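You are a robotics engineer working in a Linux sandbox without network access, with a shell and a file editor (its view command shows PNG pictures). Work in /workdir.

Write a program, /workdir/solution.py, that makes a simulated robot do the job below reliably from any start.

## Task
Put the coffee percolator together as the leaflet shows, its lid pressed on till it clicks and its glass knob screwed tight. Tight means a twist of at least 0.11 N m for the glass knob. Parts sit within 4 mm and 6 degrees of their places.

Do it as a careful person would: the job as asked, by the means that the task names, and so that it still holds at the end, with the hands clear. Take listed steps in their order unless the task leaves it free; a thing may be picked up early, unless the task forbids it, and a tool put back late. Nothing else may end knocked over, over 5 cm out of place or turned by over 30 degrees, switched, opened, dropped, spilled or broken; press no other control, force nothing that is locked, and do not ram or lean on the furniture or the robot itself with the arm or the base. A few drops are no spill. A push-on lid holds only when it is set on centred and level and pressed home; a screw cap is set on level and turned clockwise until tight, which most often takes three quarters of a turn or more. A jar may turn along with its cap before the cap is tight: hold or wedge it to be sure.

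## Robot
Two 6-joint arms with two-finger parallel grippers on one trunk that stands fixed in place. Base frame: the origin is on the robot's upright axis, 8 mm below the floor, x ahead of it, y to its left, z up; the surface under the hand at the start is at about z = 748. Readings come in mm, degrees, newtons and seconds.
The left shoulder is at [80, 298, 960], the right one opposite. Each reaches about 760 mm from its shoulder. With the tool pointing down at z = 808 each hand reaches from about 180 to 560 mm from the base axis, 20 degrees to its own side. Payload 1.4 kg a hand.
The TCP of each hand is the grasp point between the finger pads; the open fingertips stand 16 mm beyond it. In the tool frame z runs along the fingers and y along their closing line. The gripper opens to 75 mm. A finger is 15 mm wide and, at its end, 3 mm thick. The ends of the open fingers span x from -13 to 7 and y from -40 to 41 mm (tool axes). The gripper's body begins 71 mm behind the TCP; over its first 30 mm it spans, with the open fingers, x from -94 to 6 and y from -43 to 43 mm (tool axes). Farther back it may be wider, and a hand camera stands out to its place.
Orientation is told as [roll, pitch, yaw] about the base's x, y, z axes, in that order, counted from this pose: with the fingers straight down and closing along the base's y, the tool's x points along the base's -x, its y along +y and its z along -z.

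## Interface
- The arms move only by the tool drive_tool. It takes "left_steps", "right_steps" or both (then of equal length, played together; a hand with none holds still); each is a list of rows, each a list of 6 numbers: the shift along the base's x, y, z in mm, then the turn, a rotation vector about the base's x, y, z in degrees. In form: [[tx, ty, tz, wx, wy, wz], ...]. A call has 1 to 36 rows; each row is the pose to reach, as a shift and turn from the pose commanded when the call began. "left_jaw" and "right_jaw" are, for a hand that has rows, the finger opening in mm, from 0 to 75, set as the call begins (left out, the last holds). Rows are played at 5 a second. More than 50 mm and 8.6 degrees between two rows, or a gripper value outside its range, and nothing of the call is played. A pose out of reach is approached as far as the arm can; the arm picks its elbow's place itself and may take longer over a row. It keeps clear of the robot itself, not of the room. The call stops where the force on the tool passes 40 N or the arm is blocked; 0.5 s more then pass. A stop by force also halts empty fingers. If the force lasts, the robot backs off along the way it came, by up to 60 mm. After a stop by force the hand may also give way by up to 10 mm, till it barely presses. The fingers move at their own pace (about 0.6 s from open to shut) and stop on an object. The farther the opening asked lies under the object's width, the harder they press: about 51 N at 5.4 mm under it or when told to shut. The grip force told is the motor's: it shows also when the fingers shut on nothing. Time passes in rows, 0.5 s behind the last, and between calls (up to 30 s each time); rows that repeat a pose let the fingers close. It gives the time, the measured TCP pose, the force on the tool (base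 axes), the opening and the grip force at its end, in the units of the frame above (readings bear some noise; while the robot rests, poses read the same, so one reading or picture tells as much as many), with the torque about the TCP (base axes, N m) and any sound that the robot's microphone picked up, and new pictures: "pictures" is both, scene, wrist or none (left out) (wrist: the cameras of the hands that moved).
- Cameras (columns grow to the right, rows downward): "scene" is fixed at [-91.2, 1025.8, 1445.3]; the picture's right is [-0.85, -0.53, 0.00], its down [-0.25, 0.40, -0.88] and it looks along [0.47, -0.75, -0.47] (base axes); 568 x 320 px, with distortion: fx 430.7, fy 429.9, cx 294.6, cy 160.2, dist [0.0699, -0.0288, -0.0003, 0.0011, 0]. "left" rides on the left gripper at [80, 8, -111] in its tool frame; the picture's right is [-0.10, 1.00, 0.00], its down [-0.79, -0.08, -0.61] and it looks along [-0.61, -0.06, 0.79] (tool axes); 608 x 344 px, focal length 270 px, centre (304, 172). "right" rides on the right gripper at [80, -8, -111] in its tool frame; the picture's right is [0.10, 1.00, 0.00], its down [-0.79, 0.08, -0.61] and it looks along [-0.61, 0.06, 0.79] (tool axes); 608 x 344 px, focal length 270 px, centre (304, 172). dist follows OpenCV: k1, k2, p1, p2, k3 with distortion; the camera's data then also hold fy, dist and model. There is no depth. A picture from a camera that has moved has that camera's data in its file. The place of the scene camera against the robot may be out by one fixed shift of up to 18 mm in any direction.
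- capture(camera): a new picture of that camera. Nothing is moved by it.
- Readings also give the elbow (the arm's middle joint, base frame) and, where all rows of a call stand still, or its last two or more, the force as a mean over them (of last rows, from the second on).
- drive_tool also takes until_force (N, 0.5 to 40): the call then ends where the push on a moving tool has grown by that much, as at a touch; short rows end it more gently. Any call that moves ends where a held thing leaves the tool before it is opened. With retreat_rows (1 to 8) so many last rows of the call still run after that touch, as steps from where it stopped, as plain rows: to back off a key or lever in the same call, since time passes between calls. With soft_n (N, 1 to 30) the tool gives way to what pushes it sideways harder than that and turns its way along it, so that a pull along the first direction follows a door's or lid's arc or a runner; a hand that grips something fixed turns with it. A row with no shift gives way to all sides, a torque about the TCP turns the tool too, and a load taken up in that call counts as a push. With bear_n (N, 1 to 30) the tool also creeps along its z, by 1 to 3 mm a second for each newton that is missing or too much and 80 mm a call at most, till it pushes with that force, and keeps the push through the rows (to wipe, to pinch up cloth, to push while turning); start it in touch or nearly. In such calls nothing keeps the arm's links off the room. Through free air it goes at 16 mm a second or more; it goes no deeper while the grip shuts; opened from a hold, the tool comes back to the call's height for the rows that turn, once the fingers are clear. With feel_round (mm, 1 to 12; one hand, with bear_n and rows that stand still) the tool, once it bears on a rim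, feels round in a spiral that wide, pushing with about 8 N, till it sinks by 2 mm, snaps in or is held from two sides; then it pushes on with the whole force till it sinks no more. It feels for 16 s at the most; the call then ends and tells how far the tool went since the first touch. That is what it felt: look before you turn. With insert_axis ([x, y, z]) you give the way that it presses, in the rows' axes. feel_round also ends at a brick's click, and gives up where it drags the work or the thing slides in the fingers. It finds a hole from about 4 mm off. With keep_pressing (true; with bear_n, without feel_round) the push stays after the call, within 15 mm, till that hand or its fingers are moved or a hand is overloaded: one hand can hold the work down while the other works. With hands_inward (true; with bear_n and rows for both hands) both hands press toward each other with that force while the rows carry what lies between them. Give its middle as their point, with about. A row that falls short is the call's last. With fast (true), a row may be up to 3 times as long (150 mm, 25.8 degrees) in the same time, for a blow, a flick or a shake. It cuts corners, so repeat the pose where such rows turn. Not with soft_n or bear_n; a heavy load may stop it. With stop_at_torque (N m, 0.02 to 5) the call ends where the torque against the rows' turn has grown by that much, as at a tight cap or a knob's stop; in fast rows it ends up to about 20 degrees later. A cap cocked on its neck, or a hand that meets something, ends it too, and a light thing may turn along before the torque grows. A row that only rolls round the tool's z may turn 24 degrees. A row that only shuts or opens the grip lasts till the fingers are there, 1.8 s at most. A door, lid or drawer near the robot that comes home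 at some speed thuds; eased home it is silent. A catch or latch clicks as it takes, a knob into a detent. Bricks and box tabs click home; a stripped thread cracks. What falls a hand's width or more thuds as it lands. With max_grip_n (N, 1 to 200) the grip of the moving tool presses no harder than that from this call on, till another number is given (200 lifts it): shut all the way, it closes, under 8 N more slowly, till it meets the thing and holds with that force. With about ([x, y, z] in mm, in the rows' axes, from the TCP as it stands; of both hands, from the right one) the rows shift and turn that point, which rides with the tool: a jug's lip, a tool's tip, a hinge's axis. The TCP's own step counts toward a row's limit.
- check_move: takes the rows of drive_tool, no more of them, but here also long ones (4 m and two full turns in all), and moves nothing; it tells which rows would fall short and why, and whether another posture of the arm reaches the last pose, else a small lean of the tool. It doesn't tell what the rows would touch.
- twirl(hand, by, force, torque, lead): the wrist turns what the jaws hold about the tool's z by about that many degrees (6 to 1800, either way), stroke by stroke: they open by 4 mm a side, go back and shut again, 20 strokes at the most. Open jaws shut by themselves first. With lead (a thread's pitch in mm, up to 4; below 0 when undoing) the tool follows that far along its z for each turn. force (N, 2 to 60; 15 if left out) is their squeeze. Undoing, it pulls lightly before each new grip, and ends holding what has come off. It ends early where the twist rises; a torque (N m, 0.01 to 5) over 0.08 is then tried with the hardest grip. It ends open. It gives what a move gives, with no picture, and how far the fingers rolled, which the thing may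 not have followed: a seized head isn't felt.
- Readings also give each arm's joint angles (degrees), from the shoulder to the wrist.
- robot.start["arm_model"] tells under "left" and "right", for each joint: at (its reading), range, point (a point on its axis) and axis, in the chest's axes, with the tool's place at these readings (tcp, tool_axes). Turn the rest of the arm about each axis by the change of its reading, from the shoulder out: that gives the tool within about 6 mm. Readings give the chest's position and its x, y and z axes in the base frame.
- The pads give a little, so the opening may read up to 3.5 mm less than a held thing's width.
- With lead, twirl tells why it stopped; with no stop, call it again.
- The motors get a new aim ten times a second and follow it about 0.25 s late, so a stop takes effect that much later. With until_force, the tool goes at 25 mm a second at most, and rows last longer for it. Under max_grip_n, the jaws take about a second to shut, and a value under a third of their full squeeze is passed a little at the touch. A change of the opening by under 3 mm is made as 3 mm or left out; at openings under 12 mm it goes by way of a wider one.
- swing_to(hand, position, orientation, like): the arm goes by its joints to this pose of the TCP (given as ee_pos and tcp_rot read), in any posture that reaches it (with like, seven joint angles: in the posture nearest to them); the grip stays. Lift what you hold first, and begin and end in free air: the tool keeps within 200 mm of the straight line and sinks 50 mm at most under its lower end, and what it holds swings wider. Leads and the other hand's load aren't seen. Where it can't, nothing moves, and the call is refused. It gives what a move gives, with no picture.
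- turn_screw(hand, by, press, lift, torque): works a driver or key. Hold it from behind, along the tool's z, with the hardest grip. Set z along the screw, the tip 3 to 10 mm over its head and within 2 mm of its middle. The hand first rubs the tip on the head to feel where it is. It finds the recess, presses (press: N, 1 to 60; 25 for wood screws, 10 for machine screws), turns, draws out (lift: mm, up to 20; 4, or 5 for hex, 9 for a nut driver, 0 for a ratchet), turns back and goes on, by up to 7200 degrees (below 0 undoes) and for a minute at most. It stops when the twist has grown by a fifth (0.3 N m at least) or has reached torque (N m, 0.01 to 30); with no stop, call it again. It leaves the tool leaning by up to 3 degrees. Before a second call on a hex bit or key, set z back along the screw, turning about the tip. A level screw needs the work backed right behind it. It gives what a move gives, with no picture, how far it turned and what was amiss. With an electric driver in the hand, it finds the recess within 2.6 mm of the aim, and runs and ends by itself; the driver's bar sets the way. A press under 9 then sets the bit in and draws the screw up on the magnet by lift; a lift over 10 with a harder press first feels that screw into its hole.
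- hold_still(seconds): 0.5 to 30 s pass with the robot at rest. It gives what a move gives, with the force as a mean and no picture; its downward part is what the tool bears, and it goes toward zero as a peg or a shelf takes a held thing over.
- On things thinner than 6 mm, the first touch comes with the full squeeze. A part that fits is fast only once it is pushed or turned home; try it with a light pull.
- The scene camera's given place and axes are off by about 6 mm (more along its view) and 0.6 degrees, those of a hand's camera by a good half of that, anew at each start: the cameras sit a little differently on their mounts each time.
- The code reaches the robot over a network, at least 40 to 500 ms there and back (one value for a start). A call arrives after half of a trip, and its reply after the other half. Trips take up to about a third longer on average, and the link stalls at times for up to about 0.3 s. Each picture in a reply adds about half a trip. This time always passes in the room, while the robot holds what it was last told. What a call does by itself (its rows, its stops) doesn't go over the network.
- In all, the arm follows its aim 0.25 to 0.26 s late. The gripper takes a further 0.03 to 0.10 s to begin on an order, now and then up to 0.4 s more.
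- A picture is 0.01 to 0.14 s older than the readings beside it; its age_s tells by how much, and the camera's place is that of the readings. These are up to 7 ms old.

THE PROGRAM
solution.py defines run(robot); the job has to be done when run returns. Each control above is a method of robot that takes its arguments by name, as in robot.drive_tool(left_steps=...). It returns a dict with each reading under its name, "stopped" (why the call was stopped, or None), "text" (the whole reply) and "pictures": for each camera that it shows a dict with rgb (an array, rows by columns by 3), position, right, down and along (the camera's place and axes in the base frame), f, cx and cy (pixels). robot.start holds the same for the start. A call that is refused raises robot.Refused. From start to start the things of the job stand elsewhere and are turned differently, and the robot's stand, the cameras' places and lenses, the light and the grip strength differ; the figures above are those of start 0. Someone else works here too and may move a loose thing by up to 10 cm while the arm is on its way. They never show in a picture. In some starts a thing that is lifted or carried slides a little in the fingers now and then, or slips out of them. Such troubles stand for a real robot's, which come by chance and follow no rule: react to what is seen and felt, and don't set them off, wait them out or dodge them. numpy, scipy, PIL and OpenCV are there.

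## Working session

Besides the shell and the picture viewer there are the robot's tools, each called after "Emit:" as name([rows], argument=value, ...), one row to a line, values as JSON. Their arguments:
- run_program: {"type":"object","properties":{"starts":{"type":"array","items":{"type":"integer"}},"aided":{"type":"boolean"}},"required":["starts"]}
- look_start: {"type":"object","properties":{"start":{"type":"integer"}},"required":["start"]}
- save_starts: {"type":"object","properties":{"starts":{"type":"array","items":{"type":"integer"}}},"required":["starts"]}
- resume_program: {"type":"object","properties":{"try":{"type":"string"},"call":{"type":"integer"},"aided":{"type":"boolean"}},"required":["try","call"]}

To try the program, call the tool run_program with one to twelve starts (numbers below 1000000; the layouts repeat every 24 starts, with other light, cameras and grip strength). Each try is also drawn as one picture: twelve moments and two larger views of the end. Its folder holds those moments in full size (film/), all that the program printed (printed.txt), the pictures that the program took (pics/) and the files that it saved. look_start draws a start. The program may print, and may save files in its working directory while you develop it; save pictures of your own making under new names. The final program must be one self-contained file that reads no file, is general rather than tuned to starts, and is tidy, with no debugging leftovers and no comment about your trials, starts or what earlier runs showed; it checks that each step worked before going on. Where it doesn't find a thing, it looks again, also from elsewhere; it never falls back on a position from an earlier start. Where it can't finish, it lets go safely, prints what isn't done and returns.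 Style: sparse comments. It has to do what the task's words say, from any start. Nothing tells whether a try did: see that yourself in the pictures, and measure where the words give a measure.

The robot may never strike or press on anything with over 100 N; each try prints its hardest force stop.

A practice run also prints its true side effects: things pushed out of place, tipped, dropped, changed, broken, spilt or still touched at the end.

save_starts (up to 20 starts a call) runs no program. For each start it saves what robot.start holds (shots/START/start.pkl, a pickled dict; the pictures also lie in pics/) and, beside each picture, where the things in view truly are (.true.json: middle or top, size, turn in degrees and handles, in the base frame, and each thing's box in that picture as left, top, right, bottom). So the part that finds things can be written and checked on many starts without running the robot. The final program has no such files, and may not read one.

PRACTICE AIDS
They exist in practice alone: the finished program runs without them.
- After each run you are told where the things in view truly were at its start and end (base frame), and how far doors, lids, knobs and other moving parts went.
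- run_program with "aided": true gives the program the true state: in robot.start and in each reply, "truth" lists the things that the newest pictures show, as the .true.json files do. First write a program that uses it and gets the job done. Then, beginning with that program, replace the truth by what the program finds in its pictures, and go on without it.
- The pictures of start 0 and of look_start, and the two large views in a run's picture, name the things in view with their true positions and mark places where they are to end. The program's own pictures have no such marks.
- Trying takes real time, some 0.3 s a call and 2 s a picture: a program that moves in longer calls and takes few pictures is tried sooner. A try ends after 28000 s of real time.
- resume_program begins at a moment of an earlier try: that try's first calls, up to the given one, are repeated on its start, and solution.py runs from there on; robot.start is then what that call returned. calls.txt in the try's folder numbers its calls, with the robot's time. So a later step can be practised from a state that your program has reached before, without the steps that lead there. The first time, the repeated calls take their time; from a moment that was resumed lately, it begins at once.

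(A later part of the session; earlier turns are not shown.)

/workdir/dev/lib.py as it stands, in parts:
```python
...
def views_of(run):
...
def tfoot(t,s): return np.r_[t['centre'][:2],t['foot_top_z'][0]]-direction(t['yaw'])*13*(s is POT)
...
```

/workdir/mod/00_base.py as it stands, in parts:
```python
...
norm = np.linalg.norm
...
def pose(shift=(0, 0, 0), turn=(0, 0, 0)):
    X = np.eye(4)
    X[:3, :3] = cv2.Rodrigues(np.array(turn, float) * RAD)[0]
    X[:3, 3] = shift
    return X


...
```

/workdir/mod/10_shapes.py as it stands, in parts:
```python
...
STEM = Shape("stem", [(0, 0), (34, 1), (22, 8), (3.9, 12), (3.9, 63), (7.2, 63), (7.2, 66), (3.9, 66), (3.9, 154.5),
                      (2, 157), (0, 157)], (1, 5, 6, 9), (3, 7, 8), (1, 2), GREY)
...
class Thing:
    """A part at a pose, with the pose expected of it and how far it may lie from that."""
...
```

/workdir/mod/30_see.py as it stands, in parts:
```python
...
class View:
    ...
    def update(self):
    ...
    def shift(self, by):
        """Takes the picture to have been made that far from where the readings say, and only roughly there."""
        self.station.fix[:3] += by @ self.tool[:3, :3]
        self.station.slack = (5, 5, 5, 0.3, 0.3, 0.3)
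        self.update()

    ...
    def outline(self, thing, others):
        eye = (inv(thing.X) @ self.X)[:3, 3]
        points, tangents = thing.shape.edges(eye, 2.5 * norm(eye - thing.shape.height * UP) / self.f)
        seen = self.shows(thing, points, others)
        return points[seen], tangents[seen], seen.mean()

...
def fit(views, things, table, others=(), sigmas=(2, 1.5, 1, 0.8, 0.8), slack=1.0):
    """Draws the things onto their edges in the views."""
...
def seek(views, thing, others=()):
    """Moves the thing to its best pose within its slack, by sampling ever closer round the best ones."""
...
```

```bash
cd /workdir && cat > dev/truecam.py <<'E'
from dev.lib import *
from multiprocessing import Pool
def one(run):
    R=[]
    V=views_of(run);last={v.arm.name:v.arm for v in V}
    for v in V:
        a=last[v.arm.name];v.arm.errors,v.arm.mount,v.arm.table_tint=a.errors,a.mount,a.table_tint;v.update()
        things=[Thing(s,pose(tfoot(t,s)),(.3,.3,.3,.05,.05,1),False) for s,t in v.T.items() if t['foot_top_z'][0]<V[-1].table+5 and t['tilt']==0 and s is not STEM]
        things=[t for t in things if norm(t.foot-v.X[:3,3])<520 and v.outline(t,things)[2]>.5]
        if not things: continue
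        t0=max(things,key=lambda t:len(v.outline(t,things)[0]))
        t=Thing(t0.shape,t0.X,(7,7,4,.4,.4,1),False);seek([v],t,[o for o in things if o is not t0]);v.shift(t0.foot-t.foot);v.station.slack=(20,20,20,1,1,1)
        S=[s for s in fit([v],things,0,sigmas=(3,2,1.5,1,.8,.8)) if s.quality>.62]
        for s in S: R.append((v.arm.name,v.clock,v.station.q,s.thing.shape.name,s.thing.expected,s.Z,s.H,s.b,a.mount,a.errors))
    pickle.dump(R,open(f'runs/{run}/cam.pkl','wb'));return run,len(R)
if __name__=='__main__':
    runs=[os.path.basename(d) for a in sys.argv[1:] for d in glob.glob('runs/'+a)]
    with Pool(2) as p: print(p.map(one,runs))
E
python3 - <<'E'
from dev.ed import sub
sub('10','''[(4.5, 0), (45, 0), (45, 40), (43.7, 40), (43.7, 2), (7.5, 2), (7.5, 38.8), (4.5, 38.8)]''','''[(4.5, 0), (44.5, 0), (44.5, 40), (43.1, 40), (43.1, 2), (7.3, 2), (7.3, 39.5), (4.5, 39.5)]''')
sub('10','''[(4.3, 0), (46, 0), (46, 3), (11, 3), (11, 14), (4.3, 14)]''','''[(4.3, 0), (45.3, 0), (45.3, 3), (10.7, 3), (10.7, 14), (4.3, 14)]''')
sub('10','''[(14.6, 0), (21, 0), (21, 8), (14.6, 8)]''','''[(14.1, 0), (20.3, 0), (20.3, 8), (14.1, 8)]''')
E
time python3 -m dev.truecam '027*' '015*'; python3 -m dev.bias 015 027; python3 -m dev.picks 027_start22
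```

```text
[('027_start22', 193), ('027_start8', 275), ('027_start5', 290), ('015_start42', 218)]
stem 19 range 289 med [-0.12  0.09  0.53  0.78] sd [1.38 0.54 0.65]
spring 5 range 141 med [ 0.39  0.16 -0.47  0.84] sd [0.38 0.26 0.73]
spring 3 range 233 med [-0.37  0.44  0.37  0.85] sd [0.16 0.74 0.2 ]
basket 2 range 137 med [ 1.    0.36 -0.59  0.77] sd [0.56 0.09 0.12]
basket 4 range 205 med [0.45 0.23 0.17 0.82] sd [0.52 0.18 0.44]
basket 16 range 308 med [ 1.32 -0.01 -0.19  0.84] sd [1.14 0.51 0.43]
filter 12 range 139 med [ 0.89  0.3  -0.05  0.83] sd [0.64 0.38 0.45]
filter 4 range 204 med [ 3.19 -0.3  -0.47  0.69] sd [0.39 0.39 0.32]
filter 38 range 309 med [-0.37  0.03 -0.1   0.79] sd [1.59 0.47 0.61]
plate 3 range 141 med [ 0.26  0.33 -0.12  0.84] sd [0.23 0.38 0.19]
plate 1 range 183 med [0.07 0.51 0.06 0.85] sd [0. 0. 0.]
plate 6 range 312 med [-2.2   0.45  0.03  0.81] sd [0.99 0.28 0.26]
lid 4 range 302 med [ 1.87  0.45 -0.71  0.74] sd [0.52 0.2  0.48]
seal ring 1 range 298 med [-0.39  2.17 -5.33  0.37] sd [0. 0. 0.]
027_start22
  153 spri l d406 q0.83 err[0.1 0.7 0.3] lean[ 0. -0.] tip[-31.   -2.9  55.1] F[-1.4  0.5  0.5] T[452. 193. 732.]
  156 spri l d406 q0.78 err[0.3 0.5 0.3] lean[-0.1 -0.2] tip[-3.4 -0.7  9.8] F[0.5 0.2 0.3] T[452. 193. 732.]
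  218 bask l d431 q0.65 err[1.  1.5 0.6] lean[ 0.1 -0.1] tip[-30.1  -0.6  67.8] F[-0.7  0.5 -0.6] T[491. 292. 732.]
  222 bask l d431 q0.67 err[1.  1.8 0.4] lean[ 0.2 -0. ] tip[-0.6 -0.3 18.8] F[ 0.6  1.1 -0.6] T[491. 292. 732.]
  268 filt l d294 q0.83 err[1.  1.3 1.6] lean[ 0.1 -0.1] tip[-24.6 -19.   61.5] F[ 0.1 -0.4 -0.4] T[353. 323. 732.]
  274 filt l d294 q0.84 err[1.3 0.4 0.8] lean[ 0.2 -0.1] tip[-1.8 -0.2 16.4] F[0.3 0.8 0.4] T[353. 323. 732.]
  344 plat r d507 q0.73 err[-0.6  1.   0.8] lean[-0.   0.1] tip[-29.    0.4  51.3] F[1.1 0.3 0. ] T[ 544. -148.  732.]
  348 plat r d507 q0.78 err[-0.3 -0.2  0.3] lean[0.  0.1] tip[0.8 0.5 5.1] F[-0.   0.2  0.2] T[ 544. -148.  732.]
  386 lid r d367 q0.89 err[ 1.   1.5 -1.9] lean[ 0.2 -0.1] tip[-28.8   0.1  73.1] F[ 0.2 -1.  -0.1] T[364. -94. 732.]
  390 lid r d367 q0.85 err[ 1.7  1.2 -1.7] lean[ 0.1 -0.2] tip[-2.3 -0.2 23.1] F[-0.1 -1.4 -0.5] T[364. -94. 732.]
  434 seal l d491 q0.85 err[0.6 1.4 0.7] lean[ 0. -0.] tip[-30.3  -2.2  47.1] F[ 0.6  0.1 -0.8] T[538. 186. 732.]
  449 seal l d491 q0.84 err[1.  0.6 0.2] lean[ 0.1 -0.1] tip[ 2.6 -1.   2.8] F[-0.  -0.3  4.7] T[538. 186. 732.]
  462 seal l d491 q0.84 err[1.1 1.4 0.1] lean[ 0.1 -0.1] tip[ 2.9 -1.1  2.9] F[-1.4 -0.1  3.5] T[538. 186. 732.]
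  474 seal l d491 q0.84 err[1.1 1.7 0.1] lean[ 0.1 -0.1] tip[ 2.8 -1.   2.9] F[-1.9  0.1  3.2] T[538. 186. 732.]
  487 seal l d491 q0.84 err[1.2 2.  0.2] lean[ 0.1 -0.1] tip[ 2.9 -1.1  2.9] F[-0.8 -0.2  4.8] T[538. 186. 732.]
real	0m24.047s
user	0m44.573s
sys	0m2.729s
```

```bash
cd /workdir && wc -l mod/*.py dev/head.py
```

```text
  106 mod/00_base.py
  129 mod/10_shapes.py
  112 mod/20_kin.py
  155 mod/25_arm.py
  363 mod/30_see.py
  146 mod/40_scene.py
  264 mod/50_plan.py
  253 mod/60_job.py
  301 mod/70_assemble.py
   73 dev/head.py
 1902 total
```

```bash
cd /workdir && cat mod/00_base.py mod/10_shapes.py mod/20_kin.py
```

```text
"""Assembles the coffee percolator with two arms, guided by the hand cameras.

Lengths are in mm, angles in degrees, poses are 4x4 matrices in the base frame.
"""
from dataclasses import dataclass, field
from functools import cached_property, lru_cache
from itertools import product
from operator import itemgetter

import cv2
import numpy as np
from scipy.spatial import cKDTree
from scipy.spatial.transform import Rotation

RAD = np.pi / 180
UP = np.array([0.0, 0.0, 1.0])
DOWNWARD = np.diag([-1.0, 1.0, -1.0, 1.0])
norm = np.linalg.norm
first = itemgetter(0)


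class Setback(Exception):
    """A step did not work out."""


# ---------------------------------------------------------------- geometry

def unit(v):
    return v / (norm(v, axis=-1, keepdims=True) + 1e-12)


def pose(shift=(0, 0, 0), turn=(0, 0, 0)):
    X = np.eye(4)
    X[:3, :3] = cv2.Rodrigues(np.array(turn, float) * RAD)[0]
    X[:3, 3] = shift
    return X


def motion(step):
    return pose(step[:3], step[3:])


def twist(X):
    return np.r_[X[:3, 3], Rotation.from_matrix(X[:3, :3]).as_rotvec(degrees=True)]


def inv(X):
    return np.linalg.inv(X)


def apply(X, points):
    return np.asarray(points) @ X[:3, :3].T + X[:3, 3]


def shifted(X, shift):
    return pose(shift) @ X


def skew(v):
    return np.array([[0, -v[2], v[1]], [v[2], 0, -v[0]], [-v[1], v[0], 0]])


def carry(source, target):
    """Maps a small motion given in one frame to the same motion in another."""
    X = inv(target) @ source
    M = np.zeros((6, 6))
    M[:3, :3] = M[3:, 3:] = X[:3, :3]
    M[:3, 3:] = skew(X[:3, 3]) @ X[:3, :3] * RAD
    return M


def tool_pose(place, heading, pitch):
    return pose(place, (0, 0, heading)) @ pose(turn=(0, -pitch, 0)) @ DOWNWARD


def bearing(v):
    return np.arctan2(v[..., 1], v[..., 0]) / RAD


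def direction(angle):
    angle = np.asarray(angle) * RAD
    return np.stack([np.cos(angle), np.sin(angle), 0 * angle], -1)


def tilt(X):
    return np.arccos(np.clip(X[2, 2], -1, 1)) / RAD


def distance(A, B):
    return max(norm(B[:3, 3] - A[:3, 3]), 5 * norm(twist(B @ inv(A))[3:]))


def between(A, B, share):
    X = pose(turn=twist(B @ inv(A))[3:] * share) @ A
    X[:3, 3] = A[:3, 3] + (B[:3, 3] - A[:3, 3]) * share
    return X


def grid(*axes):
    return np.stack(np.meshgrid(*axes, indexing="ij"), -1).reshape(-1, len(axes)).astype(float)


def span(reach, step):
    return np.arange(-reach, reach + step / 2, step)


# ---------------------------------------------------------------- the parts

BLUE, GOLD, RED, GREY, WIRE, TABLE = range(8, 14)
POT_HEIGHT = 150.0


@dataclass(eq=False)
class Shape:
    """A solid of revolution. Rims, walls, faces and brows (rims seen only in outline) index its (r, z) profile."""
    name: str
    profile: np.ndarray
    rims: tuple
    walls: tuple
    faces: tuple
    colour: int
    brows: tuple = ()
    rough: float = 0.05

    def __post_init__(self):
        self.profile = np.array(self.profile, float)
        self.radius, self.height = self.profile.max(0)

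    def hides(self, points, eye):
        length = norm(eye - points, axis=1, keepdims=True)
        ray = (eye - points) / length
        r, z = self.profile.T
        dr, dz = (np.roll(self.profile, -1, 0) - self.profile).T
        dz = np.where(abs(dz) < 1e-3, 1e-3, dz)
        r0, r1 = r + dr / dz * (points[:, 2:] - z), dr / dz * ray[:, 2:]
        a = (ray[:, :2] ** 2).sum(1, keepdims=True) - r1 * r1
        b = (points[:, :2] * ray[:, :2]).sum(1, keepdims=True) - r0 * r1
        c = (points[:, :2] ** 2).sum(1, keepdims=True) - r0 * r0
        disc = b * b - a * c
        hidden = np.zeros(len(points), bool)
        for sign in (-1, 1):
            t = (-b + sign * np.sqrt(np.maximum(disc, 0))) / (a + 1e-12)
            s = (points[:, 2:] + t * ray[:, 2:] - z) / dz
            hidden |= ((disc > 0) & (t > 0.5) & (t < length) & (s >= 0) & (s <= 1)).any(1)
        return hidden

    def edges(self, eye, step):
        """Points and tangents of the edges that are seen from the eye."""
        points, tangents = [], []
        for i in self.rims + self.brows:
            r, z = self.profile[i]
            n = int(np.clip(2 * np.pi * r / step, 8, 160))
            angle = bearing(eye) + (np.arange(n) + 0.5) * 360 / n
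            if i in self.brows:
                facing = [dz * (direction(angle) @ eye - r) > dr * (eye[2] - z) for dr, dz in np.diff(self.profile[i - 1:i + 2], axis=0)]
                angle = angle[facing[0] != facing[1]]
            points.append(r * direction(angle) + z * UP)
            tangents.append(direction(angle + 90))
        away = norm(eye[:2]) + 1e-6
        for i in self.walls:
            (r, z), (dr, dz) = self.profile[i], self.profile[i + 1] - self.profile[i]
            cosine = (r + dr / dz * (eye[2] - z)) / away
            if abs(cosine) < 1:
                n = int(np.clip(np.hypot(dr, dz) * away / norm(eye) / step, 1, 40))
                s = (np.arange(n)[:, None] + 0.5) / n
                for sign in (-1, 1):
                    out = direction(bearing(eye) + sign * np.arccos(cosine) / RAD)
                    points.append((r + s * dr) * out + (z + s * dz) * UP)
                    tangents.append(np.tile(unit(dr * out + dz * UP), (n, 1)))
        points, tangents = np.vstack(points), np.vstack(tangents)
        seen = ~self.hides(points, eye)
        return points[seen], tangents[seen]

    @cached_property
    def skin(self):
        spots = [self.profile[i] * (1 - s) + self.profile[i + 1] * s for i in self.faces for s in (0.3, 0.7)]
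        return np.vstack([r * direction(np.arange(0, 360, 30) + 15 * k) + z * UP for k, (r, z) in enumerate(spots)])

    @cached_property
    def hull(self):
        return np.vstack([r * direction(np.arange(0, 360, 20)) + z * UP for r, z in self.profile])

    @lru_cache(maxsize=4000)
    def pattern(self, away, above):
        """Edges, coloured spots and surrounding table as seen from a camera at (away, 0, above)."""
        eye = np.array([away, 0.0, above])
        around = (self.radius + 8) * direction(np.arange(0, 360, 24))
        step = np.clip(self.radius / 5, 2, 10)
        return *self.edges(eye, step), self.skin[~self.hides(self.skin, eye)], around[~self.hides(around, eye)]


POT = Shape("pot", [(0, 0), (55, 0), (55, 146.7), (56, 146.7), (56, 150), (52.4, 150), (52.4, 90), (52.4, 3), (0, 3)],
            (1, 3, 4, 5), (1,), (1, 5), BLUE)
STEM = Shape("stem", [(0, 0), (34, 1), (22, 8), (3.9, 12), (3.9, 63), (7.2, 63), (7.2, 66), (3.9, 66), (3.9, 154.5),
                      (2, 157), (0, 157)], (1, 5, 6, 9), (3, 7, 8), (1, 2), GREY)
SPRING = Shape("spring", [(5.1, 1.3), (6.6, 1.3), (6.6, 18.7), (5.1, 18.7)], (1, 2), (1,), (1, 2), WIRE, rough=0.4)
BASKET = Shape("basket", [(4.5, 0), (44.5, 0), (44.5, 40), (43.1, 40), (43.1, 2), (7.3, 2), (7.3, 39.5), (4.5, 39.5)],
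               (1, 2, 3, 6, 7), (1, 5), (3, 4), GREY)
FILTER = Shape("filter", [(8, 0), (38, 0), (38, 30.3), (39.5, 30.3), (39.5, 33), (36.5, 33), (36.5, 2), (10.8, 2),
                          (10.8, 33), (8, 33)], (1, 3, 4, 5, 7, 8), (1, 7), (1, 5, 6), GOLD)
PLATE = Shape("plate", [(4.3, 0), (45.3, 0), (45.3, 3), (10.7, 3), (10.7, 14), (4.3, 14)], (1, 2, 3, 4, 5), (3,), (2,), GREY)
LID = Shape("lid", [(51.5, 0), (51.5, 8), (57, 8), (57, 10.2), (22, 20.5), (13, 20.5), (13, 36), (11, 38), (8.7, 38.2), (8.7, 18)],
            (0, 3, 7, 8), (5,), (3,), BLUE)
CLOSED_POT = Shape("pot", [*POT.profile[:5], *(LID.profile[2:] + (0, 142)), (0, 160)], (1, 3, 6, 10, 11), (1, 8), (1, 6), BLUE)
RING = Shape("seal ring", [(14.1, 0), (20.3, 0), (20.3, 8), (14.1, 8)], (0, 1, 2, 3), (1,), (1, 2), RED)
KNOB = Shape("knob", [(0, 0), (20.4, 0.6), (20.5, 13.3), (19.6, 14), (19.4, 22.5), (16.5, 27.5), (9, 30.5), (0, 31)],
             (1, 2), (1, 3, 4, 5), (3, 4, 5), GREY, (4, 5, 6))
PARTS = (STEM, SPRING, BASKET, FILTER, PLATE, LID, RING, KNOB)


@dataclass(eq=False)
class Thing:
    """A part at a pose, with the pose expected of it and how far it may lie from that."""
    shape: Shape
    X: np.ndarray
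    slack: tuple = (60, 60, 0.2, 0.1, 0.1, 1)
    on_table: bool = True
    pivot: float = 0.0

    def __post_init__(self):
        self.expected = self.X.copy()

    @property
    def spread(self):
        return carry(pose(self.pivot * UP), np.eye(4)) * self.slack

    @property
    def foot(self):
        return self.X[:3, 3]

    @property
    def top(self):
        return apply(self.X, self.shape.height * UP)


# ---------------------------------------------------------------- the arms' build

JOINT_POINTS = np.array([(60, 0, 919.1), (80, 0, 960), (80, 0, 1224), (325, 0, 1284), (325, 0, 1210), (325, 0, 1210)])
JOINT_AXES = np.array([(0, 0, 1), (0, 1, 0), (0, 1, 0), (0, 1, 0), (-1, 0, 0), (0, 0, -1)], float)
LINKS = [pose(step) for step in np.diff(np.vstack([JOINT_POINTS, (281, 0, 1043.7)]), axis=0)]
UPPER_ARM, FOREARM, FULL_STRETCH = 264.0, np.hypot(245, 60), 511.0
JOINT_LOW = np.array([-120, -60, -75, -140, -80, -112])
JOINT_HIGH = np.array([120, 112, 70, -5, 80, 112])

# A finger in the tool frame, y counted from its pad.
FINGER_EDGE = np.array([(6, 20.64, -45), (6, 14.4, -30), (6, 10.19, -20), (6, 6.18, -10), (6, 4.5, 0), (6, 1.83, 15),
                        (6, 0.67, 16), (6, -0.78, 16), (-5, -0.66, 16), (-13, -0.81, 7), (-27, -0.4, -11),
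                        (-42, 0.68, -28)]) - (-0.8, 0, 3.2)
FINGER_PIECES = (np.vstack([FINGER_EDGE[3:11], (-27, 4, -14)]),
                 np.array([(6.8, -0.7, -13), (6.8, 6.2, -13), (-27, -0.4, -14), (-27, 4, -14), (6.8, 28, -59),
                           (6.8, 0, -71), (6.8, 20, -71), (-55, 0, -43), (-55, 14, -58), (-55, 0, -71)]),
                 np.array([(-55, 0, -43), (-95, 0, -54), (-95, 6, -54), (-55, 14, -58), (-55, 14, -71), (-95, 0, -71),
                           (-55, 0, -71), (-95, 6, -71)]))
HAND_PIECES = (grid((-94, 6), (-44, 44), (-101, -70)), grid((-80, -8), (-36, 36), (-200, -101)))
CAMERA_PIECES = (np.array([(x, y, z) for x, z in ((104, -121), (88, -101), (68, -117), (84, -137)) for y in (-21, 21)]),
                 grid((-8, 80), (-14, 14), (-140, -120)))


def hand_pieces(opening):
    return [(piece + (0, opening / 2, 0)) * (1, sign, 1) for piece in FINGER_PIECES for sign in (-1, 1)] + list(HAND_PIECES)


def chain(side, q, errors=None):
    """The frames of the six joints and of the tool, each with a small error of its own if given."""
    X = pose(JOINT_POINTS[0] + (0, 300 * side, 0))
    frames = []
    for i in range(7):
        if errors is not None:
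            X = X @ motion(errors[6 * i:6 * i + 6])
        frames.append(X)
        if i < 6:
            X = X @ pose(turn=JOINT_AXES[i] * q[i]) @ LINKS[i]
        if i == 5:
            X = X @ DOWNWARD
    return frames


def solve_joints(side, X):
    """Joint angles of the ideal arm for tool poses, and how far these stretch it."""
    wrist = X[..., :3, 3] - 44 * X[..., :3, 0] - 166.3 * X[..., :3, 2] - (60, 300 * side, 960)
    q1 = bearing(wrist)
    R = X[..., :3, :3] @ DOWNWARD[:3, :3]
    out, across = (np.einsum("...i,...ij->...j", direction(q1 + turn), R) for turn in (0, 90))
    lean = np.arctan2(out[..., 2], R[..., 2, 2])
    q5 = np.arcsin(np.clip(across[..., 2], -1, 1))
    q6 = -np.arctan2(across[..., 0], across[..., 1])
    r, z = norm(wrist[..., :2], axis=-1) - 20 + 74 * np.sin(lean), wrist[..., 2] + 74 * np.cos(lean)
    stretch = np.hypot(r, z)
    q2 = np.arctan2(r, z) - np.arccos(np.clip((stretch ** 2 + UPPER_ARM ** 2 - FOREARM ** 2) / (2 * stretch * UPPER_ARM), -1, 1))
    q3 = np.arccos(np.clip((stretch ** 2 - UPPER_ARM ** 2 - FOREARM ** 2) / (2 * UPPER_ARM * FOREARM), -1, 1)) - np.arctan2(245, 60)
    return np.stack([q1 * RAD, q2, q3, lean - q2 - q3, q5, q6], -1) / RAD, stretch


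def link_error_weights():
    """Inverse covariance of the link errors. Most lies in the wrist, and leaves the TCP right at one posture."""
    sigma = np.tile([0.6, 0.6, 0.6, 0.3, 0.2, 0.2], (7, 1))
    sigma[3, 4], sigma[4, 3], sigma[5, 5], sigma[6, 1], sigma[0, 4] = 2.5, 1.5, 2.0, 2.5, 0.4
    frames = chain(0, [0, 26, 4, -30, 0, 0])
    spread = np.eye(42)
    for i in (3, 4, 5):
        spread[:3, 6 * i + 3:6 * i + 6] = -carry(frames[i], pose(frames[6][:3, 3]))[:3, 3:]
    spread *= sigma.ravel()
    return inv(spread @ spread.T)


LINK_ERROR_WEIGHTS = link_error_weights()


def camera_pose(picture):
    X = pose(picture["position"])
    X[:3, :3] = Rotation.from_matrix(np.array([picture[k] for k in ("right", "down", "along")]).T).as_matrix()
    return X


class Limb:
    """What is known of one arm's true build."""

    def __init__(self, name, start):
        self.name = name
        self.side = 1 if name == "left" else -1
        self.root = np.array([60.0, 300.0 * self.side, 0.0])
        self.errors = np.zeros(42)
        self.mount = self.told_mount = inv(self.read_pose(start)) @ camera_pose(start["pictures"][name])
        self.table_tint = None

    def read_pose(self, reply):
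        X = pose(reply[self.name + "_ee_pos"])
        X[:3, :3] = Rotation.from_euler("xyz", reply[self.name + "_tcp_rot"], degrees=True).as_matrix()
        return X @ DOWNWARD

    def read_joints(self, reply):
        return solve_joints(self.side, self.read_pose(reply))[0]

    def tool_at(self, q):
        return chain(self.side, q, self.errors)[6]

    def joints_for(self, X):
        """The joint readings at which the tool truly is at X, or None."""
        ideal = X
        for _ in range(6):
            q, stretch = solve_joints(self.side, ideal)
            ideal = X @ inv(self.tool_at(q)) @ chain(self.side, q)[6]
        if 170 < stretch < FULL_STRETCH + 3 and (q > JOINT_LOW - 1).all() and (q < JOINT_HIGH + 1).all():
            return q
        return None
```

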